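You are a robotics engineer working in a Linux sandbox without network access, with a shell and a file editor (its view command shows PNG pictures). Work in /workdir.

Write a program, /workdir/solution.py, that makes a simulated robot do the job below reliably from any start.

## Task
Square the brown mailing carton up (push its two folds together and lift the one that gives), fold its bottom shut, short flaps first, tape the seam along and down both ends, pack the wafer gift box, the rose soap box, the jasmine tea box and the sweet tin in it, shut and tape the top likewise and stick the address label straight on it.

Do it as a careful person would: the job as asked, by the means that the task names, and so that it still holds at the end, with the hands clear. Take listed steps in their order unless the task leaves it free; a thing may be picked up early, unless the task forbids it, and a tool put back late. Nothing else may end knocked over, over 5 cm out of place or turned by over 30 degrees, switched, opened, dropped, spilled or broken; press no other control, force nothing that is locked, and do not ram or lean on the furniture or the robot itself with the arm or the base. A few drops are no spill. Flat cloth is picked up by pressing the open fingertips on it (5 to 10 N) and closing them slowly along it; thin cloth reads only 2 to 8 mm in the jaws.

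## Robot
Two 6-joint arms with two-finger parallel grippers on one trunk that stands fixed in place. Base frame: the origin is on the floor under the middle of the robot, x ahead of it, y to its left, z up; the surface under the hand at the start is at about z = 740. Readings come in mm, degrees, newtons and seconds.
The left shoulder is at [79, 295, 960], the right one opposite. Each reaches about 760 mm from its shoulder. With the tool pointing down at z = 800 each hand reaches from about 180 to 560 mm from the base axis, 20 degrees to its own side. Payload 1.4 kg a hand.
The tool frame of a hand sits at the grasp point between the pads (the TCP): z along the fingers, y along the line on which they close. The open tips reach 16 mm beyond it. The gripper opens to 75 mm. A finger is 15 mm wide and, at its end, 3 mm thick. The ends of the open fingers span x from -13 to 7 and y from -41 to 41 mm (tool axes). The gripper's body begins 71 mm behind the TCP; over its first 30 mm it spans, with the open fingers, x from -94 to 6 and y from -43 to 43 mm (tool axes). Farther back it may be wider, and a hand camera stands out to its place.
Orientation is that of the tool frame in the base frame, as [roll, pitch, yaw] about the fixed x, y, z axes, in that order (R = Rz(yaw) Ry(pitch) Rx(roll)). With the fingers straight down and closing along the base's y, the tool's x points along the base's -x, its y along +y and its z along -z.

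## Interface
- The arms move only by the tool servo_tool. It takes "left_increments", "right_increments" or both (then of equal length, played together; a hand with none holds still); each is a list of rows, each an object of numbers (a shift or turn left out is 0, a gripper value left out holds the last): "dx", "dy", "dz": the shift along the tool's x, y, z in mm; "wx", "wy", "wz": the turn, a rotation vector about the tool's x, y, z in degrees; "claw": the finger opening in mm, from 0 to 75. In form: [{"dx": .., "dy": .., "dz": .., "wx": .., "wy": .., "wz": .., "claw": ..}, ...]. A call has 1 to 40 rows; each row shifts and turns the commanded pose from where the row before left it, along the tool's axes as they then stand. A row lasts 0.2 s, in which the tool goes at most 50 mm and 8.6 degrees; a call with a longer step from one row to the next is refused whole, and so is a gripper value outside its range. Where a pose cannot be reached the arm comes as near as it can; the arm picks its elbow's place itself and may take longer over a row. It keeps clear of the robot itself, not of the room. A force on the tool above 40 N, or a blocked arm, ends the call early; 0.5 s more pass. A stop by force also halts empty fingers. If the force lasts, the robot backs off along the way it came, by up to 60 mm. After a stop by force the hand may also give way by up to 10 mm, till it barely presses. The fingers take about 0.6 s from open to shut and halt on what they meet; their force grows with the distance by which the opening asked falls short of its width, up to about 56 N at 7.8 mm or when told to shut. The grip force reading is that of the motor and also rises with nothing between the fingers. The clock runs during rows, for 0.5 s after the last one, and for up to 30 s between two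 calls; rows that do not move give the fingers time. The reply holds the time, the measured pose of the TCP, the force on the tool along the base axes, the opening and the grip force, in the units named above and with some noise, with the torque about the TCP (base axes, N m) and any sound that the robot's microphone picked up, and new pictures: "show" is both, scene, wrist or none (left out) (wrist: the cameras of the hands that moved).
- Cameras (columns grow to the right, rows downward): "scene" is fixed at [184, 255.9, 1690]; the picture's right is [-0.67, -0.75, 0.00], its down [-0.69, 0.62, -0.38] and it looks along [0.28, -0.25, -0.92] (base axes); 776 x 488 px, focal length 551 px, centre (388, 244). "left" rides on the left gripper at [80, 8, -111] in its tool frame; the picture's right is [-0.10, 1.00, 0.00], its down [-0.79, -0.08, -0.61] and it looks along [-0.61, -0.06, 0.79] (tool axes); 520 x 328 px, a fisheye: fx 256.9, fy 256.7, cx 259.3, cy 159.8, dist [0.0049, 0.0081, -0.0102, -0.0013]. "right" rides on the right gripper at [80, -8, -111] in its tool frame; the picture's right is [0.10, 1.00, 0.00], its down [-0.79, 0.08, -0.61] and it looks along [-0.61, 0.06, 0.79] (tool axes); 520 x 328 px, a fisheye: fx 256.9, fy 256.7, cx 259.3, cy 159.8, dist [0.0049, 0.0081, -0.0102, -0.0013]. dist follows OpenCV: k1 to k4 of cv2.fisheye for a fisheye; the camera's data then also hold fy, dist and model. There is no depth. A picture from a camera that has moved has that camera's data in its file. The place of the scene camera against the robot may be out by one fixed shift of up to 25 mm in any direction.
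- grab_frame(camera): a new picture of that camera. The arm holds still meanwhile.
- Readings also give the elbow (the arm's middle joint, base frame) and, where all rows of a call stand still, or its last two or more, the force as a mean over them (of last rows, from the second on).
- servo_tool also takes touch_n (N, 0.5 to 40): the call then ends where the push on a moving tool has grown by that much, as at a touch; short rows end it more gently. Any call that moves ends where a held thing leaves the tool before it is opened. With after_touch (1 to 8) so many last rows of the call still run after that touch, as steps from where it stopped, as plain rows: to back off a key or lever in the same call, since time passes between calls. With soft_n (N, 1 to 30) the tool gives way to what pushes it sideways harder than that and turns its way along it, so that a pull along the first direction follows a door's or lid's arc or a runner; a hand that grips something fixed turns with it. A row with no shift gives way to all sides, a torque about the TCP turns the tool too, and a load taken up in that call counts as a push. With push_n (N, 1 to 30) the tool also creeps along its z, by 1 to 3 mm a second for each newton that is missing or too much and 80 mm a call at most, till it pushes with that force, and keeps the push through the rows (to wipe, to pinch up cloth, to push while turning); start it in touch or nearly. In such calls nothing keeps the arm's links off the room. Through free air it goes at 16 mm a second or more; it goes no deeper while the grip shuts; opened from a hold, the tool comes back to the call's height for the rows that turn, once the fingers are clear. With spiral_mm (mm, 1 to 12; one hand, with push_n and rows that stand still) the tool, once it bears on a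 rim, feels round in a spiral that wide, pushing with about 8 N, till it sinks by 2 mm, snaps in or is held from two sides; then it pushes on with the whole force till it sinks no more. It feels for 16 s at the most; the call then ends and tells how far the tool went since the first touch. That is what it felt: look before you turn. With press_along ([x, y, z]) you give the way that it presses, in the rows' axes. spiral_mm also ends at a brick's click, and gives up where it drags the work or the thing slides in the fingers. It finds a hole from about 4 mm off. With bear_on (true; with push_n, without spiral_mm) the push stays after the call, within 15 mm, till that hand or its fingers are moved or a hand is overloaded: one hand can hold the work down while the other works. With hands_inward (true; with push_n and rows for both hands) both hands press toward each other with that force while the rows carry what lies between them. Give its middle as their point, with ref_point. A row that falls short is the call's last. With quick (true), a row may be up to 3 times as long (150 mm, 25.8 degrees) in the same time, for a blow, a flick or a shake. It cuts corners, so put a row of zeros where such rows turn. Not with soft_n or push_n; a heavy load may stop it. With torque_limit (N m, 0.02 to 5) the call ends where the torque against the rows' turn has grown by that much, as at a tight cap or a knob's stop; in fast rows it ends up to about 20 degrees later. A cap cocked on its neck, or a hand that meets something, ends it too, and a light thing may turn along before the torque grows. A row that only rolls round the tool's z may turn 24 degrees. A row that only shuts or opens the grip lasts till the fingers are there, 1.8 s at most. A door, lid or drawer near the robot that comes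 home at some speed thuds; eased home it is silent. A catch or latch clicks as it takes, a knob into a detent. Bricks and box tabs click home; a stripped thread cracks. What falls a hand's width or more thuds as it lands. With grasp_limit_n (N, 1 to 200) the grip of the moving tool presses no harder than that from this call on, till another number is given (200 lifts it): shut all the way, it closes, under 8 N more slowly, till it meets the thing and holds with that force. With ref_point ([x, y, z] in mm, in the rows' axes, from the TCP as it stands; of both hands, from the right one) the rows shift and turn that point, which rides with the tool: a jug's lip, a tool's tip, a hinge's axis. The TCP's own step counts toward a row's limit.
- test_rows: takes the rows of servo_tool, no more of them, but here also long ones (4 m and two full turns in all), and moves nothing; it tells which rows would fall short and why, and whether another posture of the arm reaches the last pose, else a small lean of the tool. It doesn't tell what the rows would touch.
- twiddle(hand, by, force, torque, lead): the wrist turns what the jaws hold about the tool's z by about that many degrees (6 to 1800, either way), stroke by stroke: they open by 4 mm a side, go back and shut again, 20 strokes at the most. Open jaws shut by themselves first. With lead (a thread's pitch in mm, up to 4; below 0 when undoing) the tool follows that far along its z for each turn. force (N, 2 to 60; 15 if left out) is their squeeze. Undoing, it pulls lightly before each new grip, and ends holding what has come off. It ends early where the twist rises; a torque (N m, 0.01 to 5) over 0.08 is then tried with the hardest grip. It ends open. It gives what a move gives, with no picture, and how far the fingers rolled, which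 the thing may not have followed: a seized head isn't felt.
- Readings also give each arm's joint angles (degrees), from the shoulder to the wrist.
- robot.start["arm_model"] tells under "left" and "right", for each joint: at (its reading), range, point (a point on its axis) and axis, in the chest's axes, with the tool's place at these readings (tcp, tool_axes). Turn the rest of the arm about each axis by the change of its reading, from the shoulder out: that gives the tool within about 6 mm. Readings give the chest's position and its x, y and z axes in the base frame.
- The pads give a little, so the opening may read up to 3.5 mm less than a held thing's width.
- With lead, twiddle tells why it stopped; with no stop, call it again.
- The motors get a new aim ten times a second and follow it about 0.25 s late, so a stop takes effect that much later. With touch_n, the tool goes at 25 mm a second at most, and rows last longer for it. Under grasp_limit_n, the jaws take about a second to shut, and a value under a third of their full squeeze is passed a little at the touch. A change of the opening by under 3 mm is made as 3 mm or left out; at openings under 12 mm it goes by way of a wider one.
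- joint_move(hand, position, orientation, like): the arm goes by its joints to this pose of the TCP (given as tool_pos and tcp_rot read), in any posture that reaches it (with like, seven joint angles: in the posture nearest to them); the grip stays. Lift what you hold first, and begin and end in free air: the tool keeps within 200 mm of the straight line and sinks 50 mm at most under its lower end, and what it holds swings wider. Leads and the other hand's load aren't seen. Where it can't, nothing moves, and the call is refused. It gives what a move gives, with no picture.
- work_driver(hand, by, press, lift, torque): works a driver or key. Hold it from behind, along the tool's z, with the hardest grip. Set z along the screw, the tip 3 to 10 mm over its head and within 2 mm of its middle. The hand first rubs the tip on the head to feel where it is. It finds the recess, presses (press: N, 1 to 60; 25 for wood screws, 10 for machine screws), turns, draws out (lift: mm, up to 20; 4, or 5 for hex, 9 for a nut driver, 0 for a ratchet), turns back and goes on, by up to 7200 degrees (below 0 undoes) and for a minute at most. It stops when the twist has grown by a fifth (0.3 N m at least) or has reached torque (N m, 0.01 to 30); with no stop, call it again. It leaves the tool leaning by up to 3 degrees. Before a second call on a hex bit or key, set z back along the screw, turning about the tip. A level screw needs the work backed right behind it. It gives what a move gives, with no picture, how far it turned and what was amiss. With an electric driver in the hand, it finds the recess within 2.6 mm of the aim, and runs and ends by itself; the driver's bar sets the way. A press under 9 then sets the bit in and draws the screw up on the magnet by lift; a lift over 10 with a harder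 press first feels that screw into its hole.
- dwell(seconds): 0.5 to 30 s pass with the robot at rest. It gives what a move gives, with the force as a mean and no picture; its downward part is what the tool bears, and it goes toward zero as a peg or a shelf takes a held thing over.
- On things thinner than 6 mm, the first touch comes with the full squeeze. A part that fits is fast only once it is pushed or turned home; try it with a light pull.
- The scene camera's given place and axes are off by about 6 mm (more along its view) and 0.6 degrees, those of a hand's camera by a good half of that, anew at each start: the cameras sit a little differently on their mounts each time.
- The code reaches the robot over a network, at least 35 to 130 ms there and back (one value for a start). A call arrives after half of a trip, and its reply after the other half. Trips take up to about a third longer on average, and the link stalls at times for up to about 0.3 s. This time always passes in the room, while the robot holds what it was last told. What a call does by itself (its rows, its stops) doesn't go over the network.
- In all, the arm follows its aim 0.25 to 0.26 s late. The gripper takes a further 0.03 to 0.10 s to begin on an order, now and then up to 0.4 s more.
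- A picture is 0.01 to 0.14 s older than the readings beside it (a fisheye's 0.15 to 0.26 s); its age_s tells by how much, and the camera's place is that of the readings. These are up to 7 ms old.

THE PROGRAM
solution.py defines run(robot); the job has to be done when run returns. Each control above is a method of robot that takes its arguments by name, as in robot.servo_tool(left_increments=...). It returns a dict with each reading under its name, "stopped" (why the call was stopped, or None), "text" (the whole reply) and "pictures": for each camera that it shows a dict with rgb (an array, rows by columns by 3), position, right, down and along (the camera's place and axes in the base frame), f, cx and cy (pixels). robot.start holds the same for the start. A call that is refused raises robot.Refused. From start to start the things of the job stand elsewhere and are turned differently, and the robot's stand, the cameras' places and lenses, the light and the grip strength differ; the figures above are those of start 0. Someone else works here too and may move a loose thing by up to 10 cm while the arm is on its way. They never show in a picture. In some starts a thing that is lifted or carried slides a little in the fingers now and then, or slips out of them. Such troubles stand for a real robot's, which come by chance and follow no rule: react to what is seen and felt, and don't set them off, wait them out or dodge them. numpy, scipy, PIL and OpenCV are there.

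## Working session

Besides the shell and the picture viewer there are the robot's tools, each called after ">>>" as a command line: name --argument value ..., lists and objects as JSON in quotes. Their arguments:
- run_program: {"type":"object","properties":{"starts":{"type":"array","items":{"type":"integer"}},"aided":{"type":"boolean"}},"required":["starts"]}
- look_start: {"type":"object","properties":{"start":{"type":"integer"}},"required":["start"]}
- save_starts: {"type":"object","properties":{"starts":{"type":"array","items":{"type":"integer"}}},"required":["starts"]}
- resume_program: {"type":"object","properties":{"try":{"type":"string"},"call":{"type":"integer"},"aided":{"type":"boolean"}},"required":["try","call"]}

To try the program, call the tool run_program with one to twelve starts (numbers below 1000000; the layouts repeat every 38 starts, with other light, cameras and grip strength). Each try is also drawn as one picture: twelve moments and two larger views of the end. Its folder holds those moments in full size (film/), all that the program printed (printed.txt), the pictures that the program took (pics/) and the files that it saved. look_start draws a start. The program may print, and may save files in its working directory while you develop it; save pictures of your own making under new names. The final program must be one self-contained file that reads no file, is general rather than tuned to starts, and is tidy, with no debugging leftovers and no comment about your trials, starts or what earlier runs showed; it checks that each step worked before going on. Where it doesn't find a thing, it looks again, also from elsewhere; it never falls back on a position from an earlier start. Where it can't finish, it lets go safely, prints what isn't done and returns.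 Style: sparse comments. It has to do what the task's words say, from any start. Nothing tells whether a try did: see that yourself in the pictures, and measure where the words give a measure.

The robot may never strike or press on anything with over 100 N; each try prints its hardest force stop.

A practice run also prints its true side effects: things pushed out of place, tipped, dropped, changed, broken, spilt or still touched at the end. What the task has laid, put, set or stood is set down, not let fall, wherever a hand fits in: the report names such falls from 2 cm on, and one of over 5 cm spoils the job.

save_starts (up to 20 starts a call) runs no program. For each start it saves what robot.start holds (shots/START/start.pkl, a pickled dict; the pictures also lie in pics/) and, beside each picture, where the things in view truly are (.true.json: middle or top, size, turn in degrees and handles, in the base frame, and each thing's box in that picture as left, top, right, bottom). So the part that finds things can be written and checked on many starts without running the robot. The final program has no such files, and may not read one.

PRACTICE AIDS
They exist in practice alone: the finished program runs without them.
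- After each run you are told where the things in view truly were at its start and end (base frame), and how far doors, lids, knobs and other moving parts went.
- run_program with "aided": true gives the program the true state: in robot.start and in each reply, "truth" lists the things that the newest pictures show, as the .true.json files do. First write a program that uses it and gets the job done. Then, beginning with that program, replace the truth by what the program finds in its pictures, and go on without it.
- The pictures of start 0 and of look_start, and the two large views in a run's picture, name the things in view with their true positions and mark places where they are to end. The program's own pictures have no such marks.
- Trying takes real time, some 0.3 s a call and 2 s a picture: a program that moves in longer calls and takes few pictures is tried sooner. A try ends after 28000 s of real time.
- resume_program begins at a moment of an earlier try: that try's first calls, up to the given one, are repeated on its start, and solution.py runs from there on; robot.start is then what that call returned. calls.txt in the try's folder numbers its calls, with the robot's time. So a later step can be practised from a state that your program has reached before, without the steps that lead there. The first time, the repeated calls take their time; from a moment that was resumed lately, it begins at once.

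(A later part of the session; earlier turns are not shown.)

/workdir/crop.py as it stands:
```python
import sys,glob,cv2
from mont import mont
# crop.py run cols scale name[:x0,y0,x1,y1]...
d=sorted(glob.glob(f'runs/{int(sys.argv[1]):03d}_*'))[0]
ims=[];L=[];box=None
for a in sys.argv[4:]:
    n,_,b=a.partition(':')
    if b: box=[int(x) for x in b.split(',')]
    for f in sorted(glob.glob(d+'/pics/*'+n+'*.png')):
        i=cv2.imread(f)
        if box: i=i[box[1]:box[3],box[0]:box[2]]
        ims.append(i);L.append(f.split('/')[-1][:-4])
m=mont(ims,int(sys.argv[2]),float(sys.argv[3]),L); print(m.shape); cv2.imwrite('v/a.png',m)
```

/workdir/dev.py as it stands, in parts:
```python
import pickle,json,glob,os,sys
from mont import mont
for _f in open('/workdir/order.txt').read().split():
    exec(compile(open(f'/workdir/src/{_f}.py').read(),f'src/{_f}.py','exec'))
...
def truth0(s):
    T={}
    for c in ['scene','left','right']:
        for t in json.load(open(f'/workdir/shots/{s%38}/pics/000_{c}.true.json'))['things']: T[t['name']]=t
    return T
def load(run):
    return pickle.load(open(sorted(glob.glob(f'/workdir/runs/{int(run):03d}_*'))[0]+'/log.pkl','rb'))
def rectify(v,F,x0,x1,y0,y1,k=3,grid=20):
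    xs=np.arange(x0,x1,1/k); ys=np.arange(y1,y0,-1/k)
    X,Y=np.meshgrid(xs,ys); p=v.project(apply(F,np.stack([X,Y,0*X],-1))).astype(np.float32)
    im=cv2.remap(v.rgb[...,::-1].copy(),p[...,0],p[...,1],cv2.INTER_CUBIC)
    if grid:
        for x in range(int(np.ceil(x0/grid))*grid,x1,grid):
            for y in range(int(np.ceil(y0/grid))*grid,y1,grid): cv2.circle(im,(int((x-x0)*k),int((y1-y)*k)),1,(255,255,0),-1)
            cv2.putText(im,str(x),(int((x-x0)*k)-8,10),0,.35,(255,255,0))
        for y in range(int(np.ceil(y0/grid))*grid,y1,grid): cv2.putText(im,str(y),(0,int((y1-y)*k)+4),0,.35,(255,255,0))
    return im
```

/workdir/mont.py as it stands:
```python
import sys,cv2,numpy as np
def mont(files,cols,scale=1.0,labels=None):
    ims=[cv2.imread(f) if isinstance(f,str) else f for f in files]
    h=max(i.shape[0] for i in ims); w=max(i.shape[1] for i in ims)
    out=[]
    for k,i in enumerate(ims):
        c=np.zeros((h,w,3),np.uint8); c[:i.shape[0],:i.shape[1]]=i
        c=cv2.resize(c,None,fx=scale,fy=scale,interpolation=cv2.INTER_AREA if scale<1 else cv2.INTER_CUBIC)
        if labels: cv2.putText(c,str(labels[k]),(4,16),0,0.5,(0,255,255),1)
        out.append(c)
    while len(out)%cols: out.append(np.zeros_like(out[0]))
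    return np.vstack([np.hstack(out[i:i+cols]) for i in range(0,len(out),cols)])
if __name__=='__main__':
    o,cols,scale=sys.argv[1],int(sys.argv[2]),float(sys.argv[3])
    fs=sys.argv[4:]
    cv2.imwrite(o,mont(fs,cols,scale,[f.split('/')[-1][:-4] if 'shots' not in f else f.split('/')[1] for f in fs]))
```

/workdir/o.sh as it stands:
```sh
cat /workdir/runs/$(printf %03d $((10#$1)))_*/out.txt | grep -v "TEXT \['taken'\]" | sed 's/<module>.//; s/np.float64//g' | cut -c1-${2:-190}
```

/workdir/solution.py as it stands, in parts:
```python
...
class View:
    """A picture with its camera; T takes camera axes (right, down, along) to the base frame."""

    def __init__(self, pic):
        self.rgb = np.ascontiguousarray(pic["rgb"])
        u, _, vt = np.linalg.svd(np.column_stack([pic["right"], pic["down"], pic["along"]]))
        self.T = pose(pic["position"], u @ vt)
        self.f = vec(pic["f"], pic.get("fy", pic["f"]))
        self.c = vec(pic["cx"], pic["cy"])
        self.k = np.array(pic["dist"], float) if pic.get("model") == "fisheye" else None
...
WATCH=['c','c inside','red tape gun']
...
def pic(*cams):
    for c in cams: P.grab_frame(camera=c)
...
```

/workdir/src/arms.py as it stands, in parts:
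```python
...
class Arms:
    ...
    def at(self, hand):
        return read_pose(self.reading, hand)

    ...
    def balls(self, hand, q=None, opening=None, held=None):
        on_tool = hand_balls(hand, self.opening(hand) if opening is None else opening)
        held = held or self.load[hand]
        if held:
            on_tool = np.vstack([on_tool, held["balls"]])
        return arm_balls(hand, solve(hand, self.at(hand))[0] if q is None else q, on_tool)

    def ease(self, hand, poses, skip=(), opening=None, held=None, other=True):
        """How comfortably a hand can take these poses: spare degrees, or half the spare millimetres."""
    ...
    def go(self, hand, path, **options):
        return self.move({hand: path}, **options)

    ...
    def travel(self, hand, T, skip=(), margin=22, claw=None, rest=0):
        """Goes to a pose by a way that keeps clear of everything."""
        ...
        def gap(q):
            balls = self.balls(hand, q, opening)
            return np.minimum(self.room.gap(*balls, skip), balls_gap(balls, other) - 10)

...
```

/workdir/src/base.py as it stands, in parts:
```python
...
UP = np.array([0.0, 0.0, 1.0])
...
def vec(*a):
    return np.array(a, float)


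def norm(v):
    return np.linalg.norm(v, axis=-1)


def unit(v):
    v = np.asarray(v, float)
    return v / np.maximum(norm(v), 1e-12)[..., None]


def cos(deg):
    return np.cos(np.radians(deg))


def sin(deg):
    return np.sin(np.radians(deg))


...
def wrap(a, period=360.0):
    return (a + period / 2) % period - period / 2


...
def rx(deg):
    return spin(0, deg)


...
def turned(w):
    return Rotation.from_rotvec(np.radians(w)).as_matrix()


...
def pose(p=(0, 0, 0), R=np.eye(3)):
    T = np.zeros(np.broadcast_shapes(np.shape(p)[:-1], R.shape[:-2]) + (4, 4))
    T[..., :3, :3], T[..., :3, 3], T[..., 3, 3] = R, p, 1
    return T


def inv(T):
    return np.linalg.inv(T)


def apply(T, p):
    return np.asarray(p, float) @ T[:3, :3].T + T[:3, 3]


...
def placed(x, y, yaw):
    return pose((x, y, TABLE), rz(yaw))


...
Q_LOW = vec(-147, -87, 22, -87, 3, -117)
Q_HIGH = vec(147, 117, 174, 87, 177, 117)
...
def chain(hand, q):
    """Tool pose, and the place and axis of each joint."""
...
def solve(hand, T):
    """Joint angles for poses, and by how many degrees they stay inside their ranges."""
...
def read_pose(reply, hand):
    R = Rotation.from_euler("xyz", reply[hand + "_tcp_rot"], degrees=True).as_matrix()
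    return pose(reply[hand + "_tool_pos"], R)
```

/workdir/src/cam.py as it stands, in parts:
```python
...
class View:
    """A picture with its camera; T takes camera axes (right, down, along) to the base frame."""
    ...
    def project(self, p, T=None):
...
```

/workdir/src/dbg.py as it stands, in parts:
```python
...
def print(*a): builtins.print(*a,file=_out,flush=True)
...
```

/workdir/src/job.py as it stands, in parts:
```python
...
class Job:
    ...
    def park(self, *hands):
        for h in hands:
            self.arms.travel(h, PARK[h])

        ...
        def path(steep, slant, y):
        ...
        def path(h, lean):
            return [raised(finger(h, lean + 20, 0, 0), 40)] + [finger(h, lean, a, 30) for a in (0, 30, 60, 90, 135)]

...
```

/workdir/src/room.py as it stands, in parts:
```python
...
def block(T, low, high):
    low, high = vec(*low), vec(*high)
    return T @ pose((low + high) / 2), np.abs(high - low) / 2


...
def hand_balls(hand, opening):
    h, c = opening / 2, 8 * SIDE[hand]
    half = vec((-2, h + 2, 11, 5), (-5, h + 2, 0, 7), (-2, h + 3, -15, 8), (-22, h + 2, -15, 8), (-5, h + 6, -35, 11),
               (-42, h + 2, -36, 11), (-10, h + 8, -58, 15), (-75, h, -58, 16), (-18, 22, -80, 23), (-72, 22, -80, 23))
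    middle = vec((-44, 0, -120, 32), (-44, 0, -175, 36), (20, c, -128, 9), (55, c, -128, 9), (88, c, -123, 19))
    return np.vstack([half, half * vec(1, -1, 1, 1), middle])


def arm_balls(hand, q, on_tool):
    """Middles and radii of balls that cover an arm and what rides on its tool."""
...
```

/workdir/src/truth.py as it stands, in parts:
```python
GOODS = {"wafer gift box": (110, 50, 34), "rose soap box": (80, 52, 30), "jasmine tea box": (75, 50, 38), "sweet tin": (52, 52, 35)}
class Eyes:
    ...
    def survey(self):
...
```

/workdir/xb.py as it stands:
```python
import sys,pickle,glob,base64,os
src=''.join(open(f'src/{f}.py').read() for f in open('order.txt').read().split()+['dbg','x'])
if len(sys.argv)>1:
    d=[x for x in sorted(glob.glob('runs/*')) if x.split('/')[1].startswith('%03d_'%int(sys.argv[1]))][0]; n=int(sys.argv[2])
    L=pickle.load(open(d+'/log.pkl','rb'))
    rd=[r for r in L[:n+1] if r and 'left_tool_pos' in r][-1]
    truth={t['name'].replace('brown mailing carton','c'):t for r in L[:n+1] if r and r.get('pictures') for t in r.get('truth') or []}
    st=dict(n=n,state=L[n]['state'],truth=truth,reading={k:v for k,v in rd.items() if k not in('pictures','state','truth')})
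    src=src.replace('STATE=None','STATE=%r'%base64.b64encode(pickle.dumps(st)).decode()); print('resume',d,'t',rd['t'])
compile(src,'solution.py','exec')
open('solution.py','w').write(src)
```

View /workdir/v/a.png

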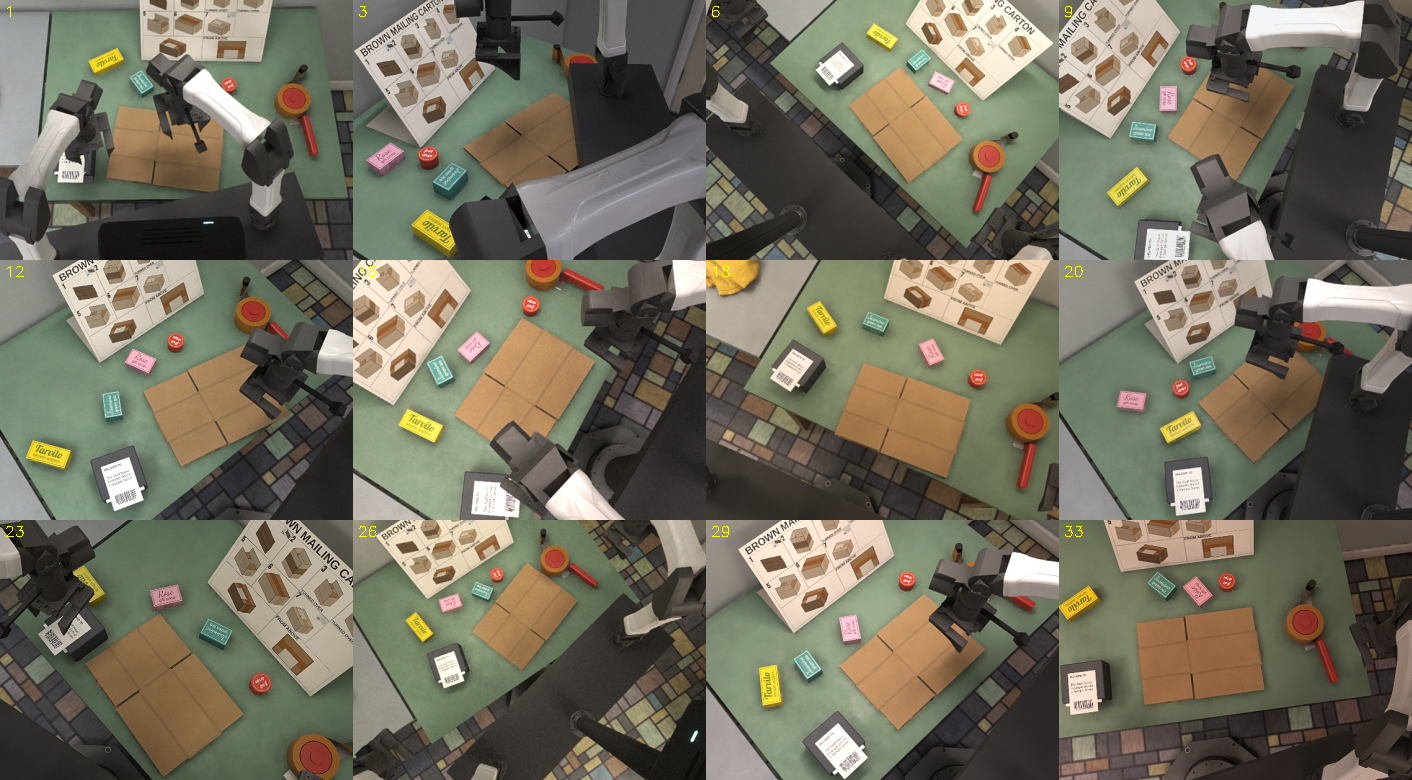

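```bash
cd /workdir; cat > src/x.py <<'E'
def main(j):
    arms=j.arms; WATCH[:]=[]
    j.survey(); F=j.carton; c=apply(F,(0,-75,0))
    j.room.solids['back']=[block(F,(230,-600,0),(600,600,300))]
    rng=np.random.default_rng(1)
    for h in HANDS:
        q=rng.uniform(Q_LOW+8,Q_HIGH-8,(400000,6)); T=chain(h,q)[0]
        cam=T[:,:3,3]+T[:,:3,:3]@vec(80,0,-111); d=c-cam; al=T[:,:3,:3]@unit(vec(-.45,0,.89))
        k=(norm(d)>240)&(norm(d)<460)&((unit(d)*al).sum(1)>cos(20))&(unit(d)[:,2]<-0.55)
        Q=[x for x in q[k][:400] if arms.ease(h,chain(h,x)[0],opening=0)>=8 and j.room.gap(*arms.balls(h,x,0))>45]
        Q=np.array(Q); S=[int(np.argmin(norm(Q-Q.mean(0))))]
        while len(S)<26: S.append(int(norm(Q[:,None]-Q[S]).min(1).argmax()))
        Q=list(Q[S]); now=solve(h,arms.at(h))[0]
        while Q:
            now=Q.pop(int(np.argmin([np.abs(x-now).max() for x in Q])))
            try: arms.travel(h,chain(h,now)[0],claw=0,margin=40)
            except Trouble as e: print(e); continue
            arms.go(h,arms.aim[h],show='wrist')
        j.park(h)
E
python3 xb.py && time python3 dry.py 6 | tail -5
```

```text
    T bbf=0 bw=178 rbf=0 rw=2 c [457  31 742] -99.0 0; c inside [413  38 818] -99.0 ; red tape [ 514 -357  769] 20.0 0;
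=== end at call 109

['#109 park/travel r t 164.6 [ 290 -430  960] e [0 0 0] F [ 0.6  0.  -0.5] op 0.0']
real	0m2.978s
user	0m2.739s
sys	0m0.383s
```

>>> run_program --starts '[6,35,18]' --aided true

```text
start 6: the program ran to its end; ended at 170 s after 109 calls; force stops 0; side effects: none; picture: runs/046_start6/film.png
truly, at the start (base frame, mm): brown mailing carton middle [457.0, 31.0, 742.0], turned -99.0 degrees; wafer gift box middle [629.0, 241.0, 757.0], turned 99.0 degrees; brown mailing carton inside top [413.0, 38.0, 818.0], turned -99.0 degrees; rose soap box middle [648.0, -42.0, 755.0], turned 106.0 degrees; jasmine tea box middle [652.0, 75.0, 759.0], turned -7.0 degrees; sweet tin middle [621.0, -165.0, 757.0], turned -126.0 degrees; address label middle [407.0, 268.0, 815.0], turned -96.0 degrees; red tape gun middle [514.0, -357.0, 769.0], turned 20.0 degrees; label feeder middle [433.0, 266.0, 777.0], turned -96.0 degrees; brown mailing carton right bottom flap middle [344.0, -133.0, 744.0], turned to -0.0 degrees (shut 90.0, open 0.0); brown mailing carton right wall middle [428.0, -147.0, 744.0], turned to 2.0 degrees (shut 90.0, open 0.0); brown mailing carton back bottom flap middle [345.0, -103.0, 751.0], turned to 0.0 degrees (shut 90.0, open 0.0); brown mailing carton back wall middle [433.0, -117.0, 751.0], turned to 178.0 degrees (shut 90.0, open 0.0)
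truly, at the end (base frame, mm): brown mailing carton middle [457.0, 31.0, 742.0], turned -99.0 degrees; wafer gift box middle [629.0, 241.0, 757.0], turned 99.0 degrees; brown mailing carton inside top [413.0, 38.0, 818.0], turned -99.0 degrees; rose soap box middle [648.0, -42.0, 755.0], turned 106.0 degrees; jasmine tea box middle [652.0, 75.0, 759.0], turned -7.0 degrees; sweet tin middle [621.0, -165.0, 757.0], turned -126.0 degrees; address label middle [407.0, 268.0, 815.0], turned -96.0 degrees; label feeder middle [433.0, 266.0, 777.0], turned -96.0 degrees; red tape gun middle [514.0, -357.0, 769.0], turned 20.0 degrees; brown mailing carton right bottom flap middle [344.0, -133.0, 744.0], turned to -0.0 degrees (shut 90.0, open 0.0); brown mailing carton right wall middle [428.0, -147.0, 744.0], turned to 2.0 degrees (shut 90.0, open 0.0); brown mailing carton back bottom flap middle [345.0, -103.0, 751.0], turned to 0.0 degrees (shut 90.0, open 0.0); brown mailing carton back wall middle [433.0, -117.0, 751.0], turned to 178.0 degrees (shut 90.0, open 0.0); brown mailing carton right top flap middle [512.0, -160.0, 744.0], turned to -0.0 degrees (shut 90.0, open 0.0); brown mailing carton back top flap middle [521.0, -131.0, 751.0], turned to 0.0 degrees (shut 90.0, open 0.0); brown mailing carton left bottom flap middle [378.0, 74.0, 748.0], turned to 0.0 degrees (shut 90.0, open 0.0)
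truly, parts that move: brown mailing carton right bottom flap turns from 90 (shut) to 0 (open) degrees: -0 at the start, -0 to -0 on the way, -0 at the end; brown mailing carton right wall turns from 90 (shut) to 0 (open) degrees: 2 at the start, 2 to 2 on the way, 2 at the end; brown mailing carton back bottom flap turns from 90 (shut) to 0 (open) degrees: 0 at the start, 0 to 0 on the way, 0 at the end; brown mailing carton back wall turns from 90 (shut) to 0 (open) degrees: 178 at the start, 178 to 178 on the way, 178 at the end; brown mailing carton left bottom flap turns from 90 (shut) to 0 (open) degrees: 0 at the start, 0 to 0 on the way, 0 at the end; brown mailing carton front bottom flap turns from 90 (shut) to 0 (open) degrees: 0 at the start, 0 to 0 on the way, 0 at the end; brown mailing carton back top flap turns from 90 (shut) to 0 (open) degrees: 0 at the start, 0 to 0 on the way, 0 at the end; brown mailing carton left wall turns from 90 (shut) to 0 (open) degrees: 2 at the start, 2 to 2 on the way, 2 at the end

start 35: the program ran to its end; ended at 173 s after 109 calls; force stops 0; side effects: none; picture: runs/046_start35/film.png
truly, at the start (base frame, mm): wafer gift box middle [528.0, 251.0, 757.0], turned 78.0 degrees; brown mailing carton inside top [383.0, 0.0, 818.0], turned -94.0 degrees; rose soap box middle [658.0, -63.0, 755.0], turned 145.0 degrees; jasmine tea box middle [656.0, 37.0, 759.0], turned -59.0 degrees; sweet tin middle [623.0, -199.0, 757.0], turned 97.0 degrees; address label middle [377.0, 256.0, 815.0], turned -94.0 degrees; brown mailing carton back bottom flap middle [328.0, -146.0, 751.0], turned to 0.0 degrees (shut 90.0, open 0.0); brown mailing carton back wall middle [416.0, -153.0, 751.0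], turned to 178.0 degrees (shut 90.0, open 0.0); brown mailing carton front bottom flap middle [339.0, 3.0, 742.0], turned to 0.0 degrees (shut 90.0, open 0.0); brown mailing carton left bottom flap middle [345.0, 33.0, 748.0], turned to 0.0 degrees (shut 90.0, open 0.0); brown mailing carton left wall middle [430.0, 27.0, 748.0], turned to 2.0 degrees (shut 90.0, open 0.0); label feeder middle [403.0, 254.0, 777.0], turned -94.0 degrees; brown mailing carton back top flap middle [505.0, -160.0, 751.0], turned to 0.0 degrees (shut 90.0, open 0.0); brown mailing carton front top flap middle [516.0, -10.0, 742.0], turned to 0.0 degrees (shut 90.0, open 0.0); brown mailing carton left top flap middle [515.0, 20.0, 748.0], turned to 0.0 degrees (shut 90.0, open 0.0); red tape gun middle [411.0, -414.0, 769.0], turned 6.0 degrees
truly, at the end (base frame, mm): brown mailing carton middle [428.0, -3.0, 742.0], turned -94.0 degrees; wafer gift box middle [528.0, 251.0, 757.0], turned 78.0 degrees; brown mailing carton inside top [383.0, 0.0, 818.0], turned -94.0 degrees; rose soap box middle [658.0, -63.0, 755.0], turned 145.0 degrees; jasmine tea box middle [656.0, 37.0, 759.0], turned -59.0 degrees; sweet tin middle [623.0, -199.0, 757.0], turned 97.0 degrees; address label middle [377.0, 256.0, 815.0], turned -94.0 degrees; red tape gun middle [411.0, -414.0, 769.0], turned 6.0 degrees; label feeder middle [403.0, 254.0, 777.0], turned -94.0 degrees; brown mailing carton right bottom flap middle [329.0, -177.0, 744.0], turned to -0.0 degrees (shut 90.0, open 0.0); brown mailing carton right wall middle [414.0, -183.0, 744.0], turned to 2.0 degrees (shut 90.0, open 0.0); brown mailing carton back bottom flap middle [328.0, -146.0, 751.0], turned to 0.0 degrees (shut 90.0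, open 0.0); brown mailing carton back wall middle [416.0, -153.0, 751.0], turned to 178.0 degrees (shut 90.0, open 0.0); brown mailing carton back top flap middle [505.0, -160.0, 751.0], turned to 0.0 degrees (shut 90.0, open 0.0); brown mailing carton left bottom flap middle [345.0, 33.0, 748.0], turned to 0.0 degrees (shut 90.0, open 0.0)
truly, parts that move: brown mailing carton back bottom flap turns from 90 (shut) to 0 (open) degrees: 0 at the start, 0 to 0 on the way, 0 at the end; brown mailing carton back wall turns from 90 (shut) to 0 (open) degrees: 178 at the start, 178 to 178 on the way, 178 at the end; brown mailing carton front bottom flap turns from 90 (shut) to 0 (open) degrees: 0 at the start, 0 to 0 on the way, 0 at the end; brown mailing carton left bottom flap turns from 90 (shut) to 0 (open) degrees: 0 at the start, 0 to 0 on the way, 0 at the end; brown mailing carton left wall turns from 90 (shut) to 0 (open) degrees: 2 at the start, 2 to 2 on the way, 2 at the end; brown mailing carton back top flap turns from 90 (shut) to 0 (open) degrees: 0 at the start, 0 to 0 on the way, 0 at the end; brown mailing carton front top flap turns from 90 (shut) to 0 (open) degrees: 0 at the start, 0 to 0 on the way, 0 at the end; brown mailing carton left top flap turns from 90 (shut) to 0 (open) degrees: 0 at the start, 0 to 0 on the way, 0 at the end

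start 18: the program ran to its end; ended at 176 s after 109 calls; force stops 0; side effects: none; picture: runs/046_start18/film.png
truly, at the start (base frame, mm): brown mailing carton middle [451.0, -43.0, 742.0], turned -88.0 degrees; wafer gift box middle [659.0, 250.0, 757.0], turned -124.0 degrees; brown mailing carton inside top [407.0, -44.0, 818.0], turned -88.0 degrees; rose soap box middle [683.0, -125.0, 755.0], turned 46.0 degrees; jasmine tea box middle [709.0, 78.0, 759.0], turned -91.0 degrees; sweet tin middle [655.0, -288.0, 757.0], turned 108.0 degrees; address label middle [442.0, 243.0, 815.0], turned -100.0 degrees; red tape gun middle [537.0, -476.0, 769.0], turned 2.0 degrees; label feeder middle [468.0, 239.0, 777.0], turned -100.0 degrees; brown mailing carton right bottom flap middle [371.0, -226.0, 744.0], turned to -0.0 degrees (shut 90.0, open 0.0); brown mailing carton back bottom flap middle [367.0, -196.0, 751.0], turned to 0.0 degrees (shut 90.0, open 0.0); brown mailing carton right wall middle [456.0, -223.0, 744.0], turned to 2.0 degrees (shut 90.0, open 0.0); brown mailing carton back wall middle [455.0, -193.0, 751.0], turned to 178.0 degrees (shut 90.0, open 0.0)
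truly, at the end (base frame, mm): wafer gift box middle [659.0, 250.0, 757.0], turned -124.0 degrees; brown mailing carton inside top [407.0, -44.0, 818.0], turned -88.0 degrees; rose soap box middle [683.0, -125.0, 755.0], turned 46.0 degrees; jasmine tea box middle [709.0, 78.0, 759.0], turned -91.0 degrees; sweet tin middle [655.0, -288.0, 757.0], turned 108.0 degrees; address label middle [442.0, 243.0, 815.0], turned -100.0 degrees; brown mailing carton right bottom flap middle [371.0, -226.0, 744.0], turned to -0.0 degrees (shut 90.0, open 0.0); brown mailing carton back bottom flap middle [367.0, -196.0, 751.0], turned to 0.0 degrees (shut 90.0, open 0.0); label feeder middle [468.0, 239.0, 777.0], turned -100.0 degrees; red tape gun middle [537.0, -476.0, 769.0], turned 2.0 degrees; brown mailing carton back wall middle [455.0, -193.0, 751.0], turned to 178.0 degrees (shut 90.0, open 0.0); brown mailing carton back top flap middle [544.0, -190.0, 751.0], turned to 0.0 degrees (shut 90.0, open 0.0); brown mailing carton front bottom flap middle [362.0, -46.0, 742.0], turned to 0.0 degrees (shut 90.0, open 0.0)
truly, parts that move: brown mailing carton right bottom flap turns from 90 (shut) to 0 (open) degrees: -0 at the start, -0 to -0 on the way, -0 at the end; brown mailing carton back bottom flap turns from 90 (shut) to 0 (open) degrees: 0 at the start, 0 to 0 on the way, 0 at the end; brown mailing carton right wall turns from 90 (shut) to 0 (open) degrees: 2 at the start, 2 to 2 on the way, 2 at the end; brown mailing carton back wall turns from 90 (shut) to 0 (open) degrees: 178 at the start, 178 to 178 on the way, 178 at the end; brown mailing carton back top flap turns from 90 (shut) to 0 (open) degrees: 0 at the start, 0 to 0 on the way, 0 at the end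; brown mailing carton front bottom flap turns from 90 (shut) to 0 (open) degrees: 0 at the start, 0 to 0 on the way, 0 at the end; brown mailing carton left bottom flap turns from 90 (shut) to 0 (open) degrees: 0 at the start, 0 to 0 on the way, 0 at the end; brown mailing carton left wall turns from 90 (shut) to 0 (open) degrees: 2 at the start, 2 to 2 on the way, 2 at the end
```

```bash
cd /workdir; ls runs | tail -3; for r in 46 47 48; do ./o.sh $r | grep -v "^#\|^    T" | head; done
```

```text
046_start18
046_start35
046_start6
=== end at call 109
=== end at call 109
=== end at call 109cat: '/workdir/runs/047_*/out.txt': No such file or directory
cat: '/workdir/runs/048_*/out.txt': No such file or directory
```

```bash
cd /workdir
cat > rd.py <<'E'
import glob
def rd(run):
    a,_,b=str(run).partition('.')
    return sorted(glob.glob(f'/workdir/runs/{int(a):03d}_start{b or "*"}'))[0]
if __name__=='__main__':
    import sys; print(rd(sys.argv[1]))
E
python3 - <<'E'
import re
s=open('dev.py').read()
s=s.replace("sorted(glob.glob(f'/workdir/runs/{int(run):03d}_*'))[0]","rd(run)").replace("from mont import mont","from mont import mont\nfrom rd import rd")
open('dev.py','w').write(s)
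s=open('crop.py').read().replace("d=sorted(glob.glob(f'runs/{int(sys.argv[1]):03d}_*'))[0]","from rd import rd\nd=rd(sys.argv[1])"); open('crop.py','w').write(s)
s=open('xb.py').read().replace("d=[x for x in sorted(glob.glob('runs/*')) if x.split('/')[1].startswith('%03d_'%int(sys.argv[1]))][0]","d=__import__('rd').rd(sys.argv[1])"); open('xb.py','w').write(s)
E
cat > o.sh <<'E'
cat $(python3 /workdir/rd.py $1)/out.txt | grep -v "TEXT \['taken'\]" | sed 's/<module>.//; s/np.float64//g' | cut -c1-${2:-190}
E
cat > /tmp/c1.py <<'E'
import sys; sys.path.insert(0,'/workdir')
from dev import *
D={}
for s in range(38):
    st=pickle.load(open(f'/workdir/shots/{s}/start.pkl','rb')); T=truth0(s); v=View(st['pictures']['scene'])
    def col(p,r=2):
        x,y=np.int_(np.round(v.project(p)))
        if r<x<v.w-r and r<y<v.h-r: return np.median(v.rgb[y-r:y+r+1,x-r:x+r+1].reshape(-1,3),0)
    t=T['brown mailing carton inside']; F=placed(*t['top'][:2],t['yaw']+90)@pose((45,0,0))
    P={'card':apply(F,(80,-40,10)),'table':apply(F,(150,100,0))}
    for n in list(GOODS)+['address label']:
        if n in T: P[n]=vec(*T[n]['centre'][:2],T[n]['foot_top_z'][1])
    if 'red tape gun' in T:
        g=T['red tape gun']; G=placed(*g['centre'][:2],g['yaw']); P['hub']=apply(G,(35,7,58)); P['roll']=apply(G,(35,52,54))
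    if 'label feeder' in T:
        g=T['label feeder']; G=placed(*g['centre'][:2],g['yaw']+90); P['feeder']=apply(G,(46,0,75))
    for n,p in P.items():
        c=col(p,5 if n in GOODS else 2)
        if c is not None: D.setdefault(n,[]).append(c)
for n,C in D.items():
    C=np.float32(C); H=cv2.cvtColor(C[None]/255,cv2.COLOR_RGB2HSV)[0]; H[:,0]=wrap(H[:,0]-90)+90; H[:,1:]*=100
    print('%-16s'%n,len(C),*[np.int_(np.percentile(H[:,k],(10,25,50,75,90))) for k in range(3)])
E
python3 /tmp/c1.py; python3 -c "
from dev import *
L=load('46.6'); P=[r['pictures'][h]['rgb'][...,::-1] for r in L for h in HANDS if h in r.get('pictures',{})]
cv2.imwrite('v/a.png',mont(P[2::9],3,0.8,None) if 0 else mont(P[2::9],3,0.8,list('abcdef')))
print([ (k,v) for k,v in L[5].items() if k not in ('pictures','truth','state','text')], {k:v for k,v in L[5]['pictures']['left'].items() if k!='rgb'})"
```

```text
card             38 [28 29 31 32 33] [40 43 45 49 51] [52 56 60 64 71]
table            38 [  0  33  91 107 120] [ 8 16 18 22 28] [38 47 56 60 68]
wafer gift box   38 [46 51 53 56 59] [26 62 70 78 82] [33 70 83 90 94]
rose soap box    38 [-22 -18 -13  -5   1] [17 23 26 28 30] [ 54  81  89  94 100]
jasmine tea box  38 [131 157 165 171 175] [18 26 34 39 42] [40 51 57 62 68]
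sweet tin        38 [ 3  5  8 13 52] [20 47 61 66 69] [42 59 68 77 87]
address label    38 [ 7 26 30 49 85] [ 0  1  4 10 14] [ 27  76  91  97 100]
hub              21 [  3   4   5  19 120] [ 4 15 66 71 73] [15 45 58 67 77]
roll             21 [ 4 13 27 31 90] [ 4 14 22 72 74] [10 30 45 58 75]
feeder           31 [-14  20  42 171 216] [ 3  5  9 14 18] [16 29 36 43 94]
[('stopped', None), ('t', 7.4), ('left_tool_pos', [345.5, 179.5, 933.5]), ('left_tcp_rot', [-158.6, 28.5, 131.4]), ('left_contact_force', [-0.5, -0.5, -0.2]), ('left_mean force', [-0.83, 0.02, -0.25]), ('left_torque', [-0.01, -0.01, 0.0]), ('left_opening', 0.0), ('left_gripper_force', 45.0), ('left_joint angles', [9.9, 7.9, 0.0, 109.1, 54.8, 55.8, -41.7]), ('left_elbow', [114.8, 290.0, 1220.9]), ('right_tool_pos', [290.3, -429.5, 960.3]), ('right_tcp_rot', [-179.8, 9.7, 160.5]), ('right_contact_force', [0.1, -0.1, 0.2]), ('right_mean force', [0.77, 0.17, 0.39]), ('right_torque', [0.0, 0.02, 0.0]), ('right_opening', 74.9), ('right_gripper_force', 0.2), ('right_joint angles', [-28.7, -1.1, 0.0, 109.2, 62.2, 88.6, -9.0]), ('right_elbow', [73.0, -307.2, 1223.9]), ("left joints allow a turn about the tool's z of", [70.0, -170.0]), ('chest position', [-0.1, -0.1, 959.9]), ('chest axes', [[1.0, 0.0, 0.0], [0.0, 1.0, 0.0], [0.0, 0.0, 1.0]])] {'position': array([303.4, 300.6, 983.5]), 'right': array([ 0.9,  0.4, -0.3]), 'down': array([ 0.4, -0.2,  0.9]), 'along': array([ 0.3, -0.9, -0.3]), 'f': 256.9, 'cx': 259.3, 'cy': 159.8, 'fy': 256.7, 'dist': array([ 0.,  0., -0., -0.]), 'model': 'fisheye', 'age_s': 0.169}
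```

View /workdir/v/a.png

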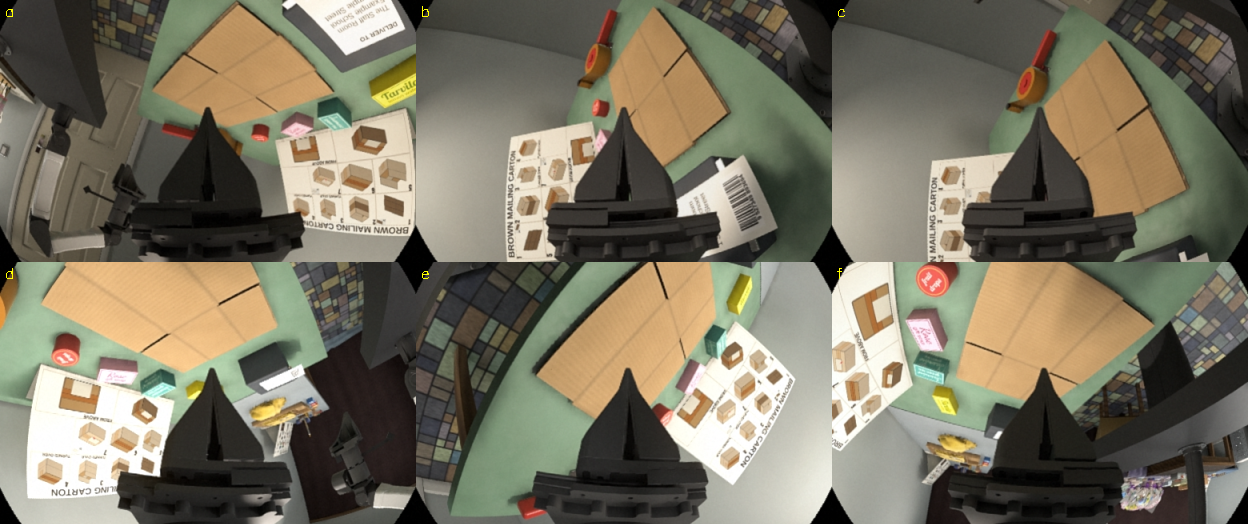

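```bash
cd /workdir; cat > src/cam.py <<'E'


# ---------------------------------------------------------------- pictures

# Hue and its tolerance in degrees, range of saturation, range of brightness.
COLOURS = {"card": (31, 11, 0.27, 0.68, 0.1, 2), "table": (118, 42, 0.12, 0.5, 0.12, 2),
           "yellow": (54, 11, 0.5, 2, 0.15, 2), "pink": (-17, 24, 0.14, 0.5, 0.2, 2),
           "teal": (176, 20, 0.22, 2, 0.1, 2), "red": (4, 12, 0.5, 2, 0.15, 2),
           "tape": (29, 11, 0.62, 2, 0.12, 2), "white": (0, 999, -1, 0.13, 0.62, 2), "dark": (0, 999, -1, 0.3, -1, 0.42)}


class View:
    """A picture with its camera; T takes camera axes (right, down, along) to the base frame."""

    def __init__(self, pic, gain=1.0):
        self.rgb = np.float32(pic["rgb"] * (gain / 255))
        u, _, vt = np.linalg.svd(np.column_stack([pic["right"], pic["down"], pic["along"]]))
        self.T = self.given = pose(pic["position"], u @ vt)
        self.f = vec(pic["f"], pic.get("fy", pic["f"]))
        self.c = vec(pic["cx"], pic["cy"])
        self.k = np.array(pic["dist"], float) if pic.get("model") == "fisheye" else None
        self.h, self.w = self.rgb.shape[:2]
        self.hsv = cv2.cvtColor(cv2.GaussianBlur(self.rgb, (0, 0), 0.7), cv2.COLOR_RGB2HSV)
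        self.clear = np.ones((self.h, self.w), np.float32)
        if self.k is not None:
            self.clear[norm(np.indices((self.w, self.h)).T - self.c) > 272] = 0
        self.maps = {}

    def bent(self, t):
        k, t2 = self.k, t * t
        return t * (1 + t2 * (k[0] + t2 * (k[1] + t2 * (k[2] + t2 * k[3]))))

    def pixels(self, c):
        if self.k is None:
            return c[..., :2] / np.maximum(c[..., 2:], 1e-3) * self.f + self.c
        r = np.maximum(np.hypot(c[..., 0], c[..., 1]), 1e-9)
        t = np.arctan2(r, c[..., 2])
        d = self.bent(np.minimum(t, 1.3)) + np.maximum(t - 1.3, 0)
        return c[..., :2] * (d / r)[..., None] * self.f + self.c

    def project(self, p):
        return self.pixels(apply(inv(self.T), p))

    def rays(self, px):
        n = (np.asarray(px, float) - self.c) / self.f
        if self.k is None:
            return unit(np.concatenate([n, np.ones(n.shape[:-1] + (1,))], -1))
        grid = np.linspace(0, 1.35, 400)
        t = np.interp(norm(n), self.bent(grid), grid)[..., None]
        return np.concatenate([unit(n) * np.sin(t), np.cos(t)], -1)

    def likeness(self, colour):
        if colour not in self.maps:
            hue, spread, s_low, s_high, v_low, v_high = COLOURS[colour]
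            h, s, v = np.moveaxis(self.hsv, -1, 0)
            inside = [(spread - np.abs(wrap(h - hue))) / 6, (s - s_low) / 0.06, (s_high - s) / 0.06,
                      (v - v_low) / 0.06, (v_high - v) / 0.06]
            self.maps[colour] = np.float32(np.clip(np.min(inside, 0) + 0.5, 0, 1))
        return self.maps[colour]

    def hide(self, points):
        hull = cv2.convexHull(np.int32(np.clip(self.project(points), -3000, 3000)))
        cv2.fillConvexPoly(self.clear, hull, 0)

    def hide_balls(self, middles, radii):
        for p, r in zip(apply(inv(self.T), middles), radii):
            if p[2] > 0.3 * norm(p):
                at = np.clip(self.pixels(p), -3000, 3000)
                cv2.circle(self.clear, (int(at[0]), int(at[1])), int(self.f[0] * (r + 5) / max(p[2], r)), 0, -1)

    def evidence(self, colour, points):
        """From 1 where the points show the colour to -1 where they do not; 0 where they are hidden."""
        px = self.project(points)
        return (2 * sample(self.likeness(colour), px) - 1) * sample(self.clear, px)


def sample(image, px):
    flat = np.float32(np.clip(px, -9, 3000)).reshape(-1, 2)
    padded = np.resize(flat, (len(flat) // 512 + 1, 512, 2))
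    values = cv2.remap(image, padded, None, cv2.INTER_LINEAR).reshape((-1,) + image.shape[2:])
    return values[:len(flat)].reshape(px.shape[:-1] + image.shape[2:])


class Prism:
    """A convex part of a thing: an outline in its own x-y plane, drawn out along z."""

    def __init__(self, outline, low, high, colour, rings=(0, 1), uprights=True):
        outline, n = np.array(outline, float), len(outline)
        ring = [np.c_[outline, np.full(n, z)] for z in (low, high)]
        sides = unit(np.cross(np.roll(ring[0], -1, 0) - ring[0], UP))
        self.colour, self.corners = colour, np.vstack(ring)
        self.normals = np.vstack([sides, -UP, UP])
        self.offsets = np.r_[(sides * ring[0]).sum(1), -low, high]
        edges = [(ring[k][i], ring[k][(i + 1) % n], (i, n + k)) for k in rings for i in range(n)]
        edges += [(ring[0][i], ring[1][i], ((i - 1) % n, i)) for i in range(n * uprights)]
        points = [(a + (b - a) * (i + 0.5) / count, unit(b - a), faces) for a, b, faces in edges
                  for count in [int(norm(b - a) / 8 + 0.3)] for i in range(count)]
        self.points, self.tangents, self.faces = (np.array([p[k] for p in points]) for k in range(3))

    def hit(self, origin, rays):
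        """How far the rays, in the part's own axes, go before they enter it."""
        rate, room = rays @ self.normals.T, self.offsets - self.normals @ origin
        t = room / np.where(np.abs(rate) < 1e-9, 1e-9, rate)
        enter, leave = np.where(rate < 0, t, 0).max(-1), np.where(rate >= 0, t, 1e9).min(-1)
        return np.where(enter < leave, enter, np.inf)


def slab(low, high, colour, **edges):
    (a, b, c), (x, y, z) = low, high
    return Prism([(a, b), (x, b), (x, y), (a, y)], c, z, colour, **edges)


def drum(middle, radius, low, high, colour, **edges):
    turn = np.linspace(0, 360, int(radius * 0.6) + 3, endpoint=False)
    return Prism(np.c_[cos(turn), sin(turn)] * radius + middle[:2], low, high, colour, **edges)


def visible_edges(view, parts, poses, others=()):
    """Points on the edges that the view shows: part, point and tangent in its axes, ray, way out, on the outline."""
    to_camera, found = inv(view.T) @ poses, []
    for i, (part, T) in enumerate(zip(parts, to_camera)):
        if len(part.points):
            front = (part.normals @ inv(T)[:3, 3] > part.offsets)[part.faces].sum(1)
            sharp = part.normals[part.faces].prod(1).sum(1) < 0.5
            k = (front == 1) | (front == 2) & sharp
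            p = apply(T, part.points[k])
            out = unit(np.cross(part.tangents[k] @ T[:3, :3].T, p))
            out *= np.where(out @ apply(T, part.corners.mean(0)) > 0, -1, 1)[:, None]
            found.append((np.full(k.sum(), i), part.points[k], part.tangents[k], p, out, front[k] == 1))
    index, points, tangents, p, out, outline = map(np.concatenate, zip(*found))
    beside, keep = unit(unit(p) + out * 1.5 / view.f[0]), p[:, 2] > 0.3 * norm(p)
    colours = np.array([part.colour for part in parts])[index]
    for i, (part, T) in enumerate([*zip(parts, poses), *others]):
        C = inv(T) @ view.T
        depth = np.where(index == i, np.inf, part.hit(C[:3, 3], beside @ C[:3, :3].T))
        keep &= depth > norm(p) + 8
        outline &= np.isinf(depth) | (colours != part.colour)
    return [a[keep] for a in (index, points, tangents, unit(p), out, outline, colours)]


def find_edges(view, parts, poses, reach, others=()):
    """Looks for the model's edges within reach pixels: by colour from afar, by contrast from near."""
    index, points, tangents, rays, out, outline, colours = visible_edges(view, parts, poses, others)
    step = 0.5 if reach < 4 else 1.0
    s = np.arange(-reach - 3, reach + 3.01, step)
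    px = view.pixels(rays[:, None] + out[:, None] * s[:, None] / view.f[0])
    like = np.zeros(px.shape[:2])
    for colour in set(colours):
        like[colours == colour] = sample(view.likeness(colour), px[colours == colour])
    k = int(3 / step)
    clear = ndimage.minimum_filter1d(sample(view.clear, px), 2 * k + 1)[:, k:-k] > 0.9
    s, rows = s[k:-k], np.arange(len(px))
    if reach < 4:
        rgb = sum(sample(view.rgb, view.pixels(rays[:, None] + (out[:, None] * np.r_[s[0] - 1, s[0] - 0.5, s, s[-1] + 0.5, s[-1] + 1][:, None]
                                                                + np.cross(rays, out)[:, None] * a) / view.f[0])) for a in (-1.5, 0, 1.5)) / 3
        change = rgb[:, 4:] - rgb[:, :-4]
        strength = norm(change - 0.6 * change.mean(-1, keepdims=True)) / (rgb.mean((1, 2))[:, None] + 0.1) * 8
        score = strength * clear * (like[:, 1:1 - 2 * k] > 0.3) * (1 - 0.5 * (s / reach) ** 2)
    else:
        smooth = ndimage.uniform_filter1d(like, 3)
        strength = smooth[:, 1:-5] - smooth[:, 5:-1]
        score = strength * clear * outline[:, None] * (1 - 0.35 * np.abs(s / reach))
    peak = np.clip(score.argmax(1), 1, len(s) - 2)
    peak = np.clip(peak - 1 + np.stack([strength[rows, peak + d] for d in (-1, 0, 1)]).argmax(0), 1, len(s) - 2)
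    a, b, c = (strength[rows, peak + d] for d in (-1, 0, 1))
    offset = s[peak] + step * np.clip((a - c) / np.minimum(2 * (a - 2 * b + c), -1e-6), -1, 1)
    good = (score.max(1) > 0.45) & (b >= np.maximum(a, c))
    seen = unit(rays + out * offset[:, None] / view.f[0])
    expected = int((clear[:, len(s) // 2] & (outline | good)).sum())
    return (index[good], points[good], tangents[good], seen[good] * view.f[0]), expected


def edge_errors(edges, to_camera):
    index, points, tangents, seen = edges
    T = to_camera[index]
    p = np.einsum("nij,nj->ni", T[:, :3, :3], points) + T[:, :3, 3]
    return (unit(np.cross(np.einsum("nij,nj->ni", T[:, :3, :3], tangents), p)) * seen).sum(1)


def softened(errors, scale):
    return np.sign(errors) * np.sqrt(np.log1p((errors / scale) ** 2))


def fit(views, parts, place, start, leeway, reaches=(14, 8, 5, 3, 2), cameras=None, others=()):
    """Varies the numbers that place the parts, and perhaps the cameras, till the edges lie on those in the pictures.
    Gives the numbers, the count of edge points that agree, and their share of those that should show."""
    start, leeway = vec(*start), vec(*leeway)
    u = np.zeros(len(start))
    cameras = cameras or (lambda x: [v.T for v in views])

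    def errors(u):
        x = start + u * leeway
        poses = place(x)
        return np.concatenate([edge_errors(e, inv(T) @ poses) for e, T in zip(edges, cameras(x))])

    for reach in reaches:
        poses = place(start + u * leeway)
        edges, expected = zip(*[find_edges(v, parts, poses, reach, others) for v in views])
        u = least_squares(lambda u: np.r_[softened(errors(u), 0.2 + reach / 4), 2 * u], u, max_nfev=8).x
        for v, T in zip(views, cameras(start + u * leeway)):
            v.T = T
    agree = int((np.abs(errors(u)) < max(1.3, reaches[-1] / 2)).sum())
    fit.last = edges, errors(u)
    return start + u * leeway, agree, agree / max(sum(expected), 1)
E
cat >> dev.py <<'E'
def overlay(v,parts,poses,edges=None,scale=2,others=()):
    im=np.uint8(np.clip(v.rgb[...,::-1]*255*(0.75+0.25*v.clear[...,None])+(1-v.clear[...,None])*vec(40,0,0),0,255))
    im=cv2.resize(im,None,fx=scale,fy=scale,interpolation=cv2.INTER_CUBIC)
    E=visible_edges(v,parts,poses,others)
    for p,o in zip(v.pixels(E[3]),E[5]): cv2.circle(im,tuple(np.int32(((p+.5)*scale-.5)*16)),20,(255,0,255) if o else (255,255,0),-1,cv2.LINE_AA,4)
    if edges is not None:
        for p in v.pixels(edges[3]): cv2.circle(im,tuple(np.int32(((p+.5)*scale-.5)*16)),14,(0,255,0),-1,cv2.LINE_AA,4)
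    return im
E
sed -i 's/im=cv2.remap(v.rgb\[...,::-1\].copy()/im=cv2.remap(np.uint8(np.clip(v.rgb[...,::-1]*255,0,255))/' dev.py
python3 -c "
from dev import *
L=load('46.6'); T={t['name']:t for r in L for t in r.get('truth') or []}
F=placed(457,31,-9)
for n,t in T.items():
    if 'carton' in n: print(n[20:],*[apply(inv(F),t[k]) for k in ('centre','pivot') if k in t],t.get('size'),t.get('axis'))
print([n for n in T if 'carton' not in n])
for n in T:
    if 'leaf' in n or 'sheet' in n or 'table' in n: print(T[n])
"
```

```text
 [0. 0. 2.] [210.0, 101.0, 4.0] None
 inside [198.0, 138.0] None
 right bottom flap [ -86.  -179.7    4. ] [ -47.5 -179.6    4. ] None [0.16, 0.99, -0.03]
 right wall [  -0.8 -180.3    4. ] [  -0.5 -105.4    3. ] None [-0.99, 0.16, 0.0]
 back bottom flap [ -89.7 -149.9   11. ] [ -51.2 -149.9   11. ] None [-0.16, -0.99, 0.0]
 back wall [  -0.6 -149.9   11. ] [  -1.1 -255.3    9. ] None [-0.99, 0.16, 0.0]
 left bottom flap [-84.8  30.1   8. ] [-47.3  30.    8. ] None [-0.16, -0.99, 0.03]
 front bottom flap [-89.1   0.1   2. ] [-50.6   0.1   2. ] None [0.16, 0.99, 0.0]
 back top flap [  88.6 -150.    11. ] [  50.1 -150.    11. ] None [0.16, 0.99, 0.0]
 left wall [-0.7 30.3  8. ] [ -0.  -44.6   9. ] None [-0.99, 0.16, 0.0]
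 left top flap [84.4 29.6  8. ] [46.9 29.7  8. ] None [0.16, 0.99, -0.03]
 front top flap [88.1 -0.2  2. ] [50.6 -0.1  2. ] None [-0.16, -0.99, 0.0]
 right top flap [  84.2 -180.     4. ] [  45.7 -180.1    4. ] None [-0.16, -0.99, 0.03]
['wafer gift box', 'rose soap box', 'jasmine tea box', 'sweet tin', 'address label', 'red tape gun', 'label feeder']
```

```bash
cd /workdir; cat > /tmp/k1.py <<'E'
import sys; sys.path.insert(0,'/workdir')
from dev import *
COL={"wafer gift box":"yellow","rose soap box":"pink","jasmine tea box":"teal","sweet tin":"red"}
def good_part(n):
    x,y,z=GOODS[n]
    return drum((0,0),26,0,z,'red') if n=='sweet tin' else slab((-x/2,-y/2,0),(x/2,y/2,z),COL[n])
TOP=dict(rings=(1,),uprights=False)
FLAT=[(slab((-127,-255,9),(127,-45,12.9),'card',**TOP),pose()),(slab((-122,-150,0),(122,0,3.8),'card',**TOP),pose((0,105,3.8),rx(-2))),(slab((-127,-105,0),(127,105,3.8),'card',**TOP),pose())]
def mkview(r,cam):
    v=View(r['pictures'][cam])
    for h in HANDS:
        T=read_pose(r,h); g=r[h+'_opening']/2
        if h==cam:
            for s in (1,-1):
                v.hide(apply(T,[(x,s*y,z) for xs,ys,zs in (((-13,8),(g-1,g+6),(19,)),((-90,9),(g-5,g+28),(-45,-72))) for x,y,z in product(xs,ys,zs)]))
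            v.hide(apply(T,list(product((-94,12),(-52,0,52),(-64,-150)))))
        else: v.hide_balls(*arm_balls(h,solve(h,T)[0],hand_balls(h,2*g)))
    return v
def world(L):
    T={t['name']:t for r in L for t in r.get('truth') or []}
    t=T['brown mailing carton']; F=placed(*t['centre'][:2],t['yaw']+90)
    return [F]+[placed(*T[n]['centre'][:2],T[n]['yaw']) for n in GOODS]
parts=[p for p,_ in FLAT]+[good_part(n) for n in GOODS]
def poses(W): return np.array([W[0]@T for _,T in FLAT]+W[1:])
def pnp(v,W):
    P=poses(W); T0=v.given
    return fit([v],parts,lambda x:P,np.zeros(6),[12]*3+[4]*3,(24,12,6,3,2),cameras=lambda x:[T0@pose(x[:3],turned(x[3:]))])
if __name__=='__main__':
    L=load('46.6'); W=world(L); ims=[]
    R=[(r,h) for r in L for h in HANDS if h in r.get('pictures',{})]
    import time
    for r,h in R[2::9]:
        v=mkview(r,h); t=time.time(); print(*pnp(v,W),'%.2f px'%np.median(np.abs(fit.last[1])),'%.2fs'%(time.time()-t)); ims.append(overlay(v,parts,poses(W),fit.last[0][0],1.4))
    cv2.imwrite('v/a.png',mont([ims[i] for i in (0,2,3,5)],2,1,list('acdf')))
E
python3 /tmp/k1.py
```

```text
[ 2.5 -0.7 -4.4  0.3 -1.4  1.9] 256 0.7975077881619937 0.34 px 0.07s
[ 2.7  1.4 -2.2  0.5 -1.6  2.6] 137 1.0073529411764706 0.14 px 0.05s
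[ 0.8  0.3 -0.7  0.3 -0.7  1.9] 78 0.9285714285714286 0.19 px 0.04s
[-18.8   3.9  -5.    4.4   2.5  -1.7] 190 0.7916666666666666 0.22 px 0.05s
[-10.1  -4.4  -6.1   0.6  -1.5  -5.1] 177 0.7468354430379747 0.16 px 0.05s
[-17.7  -7.2  -2.2   0.2   5.2   0. ] 252 0.8372093023255814 0.29 px 0.05s
```

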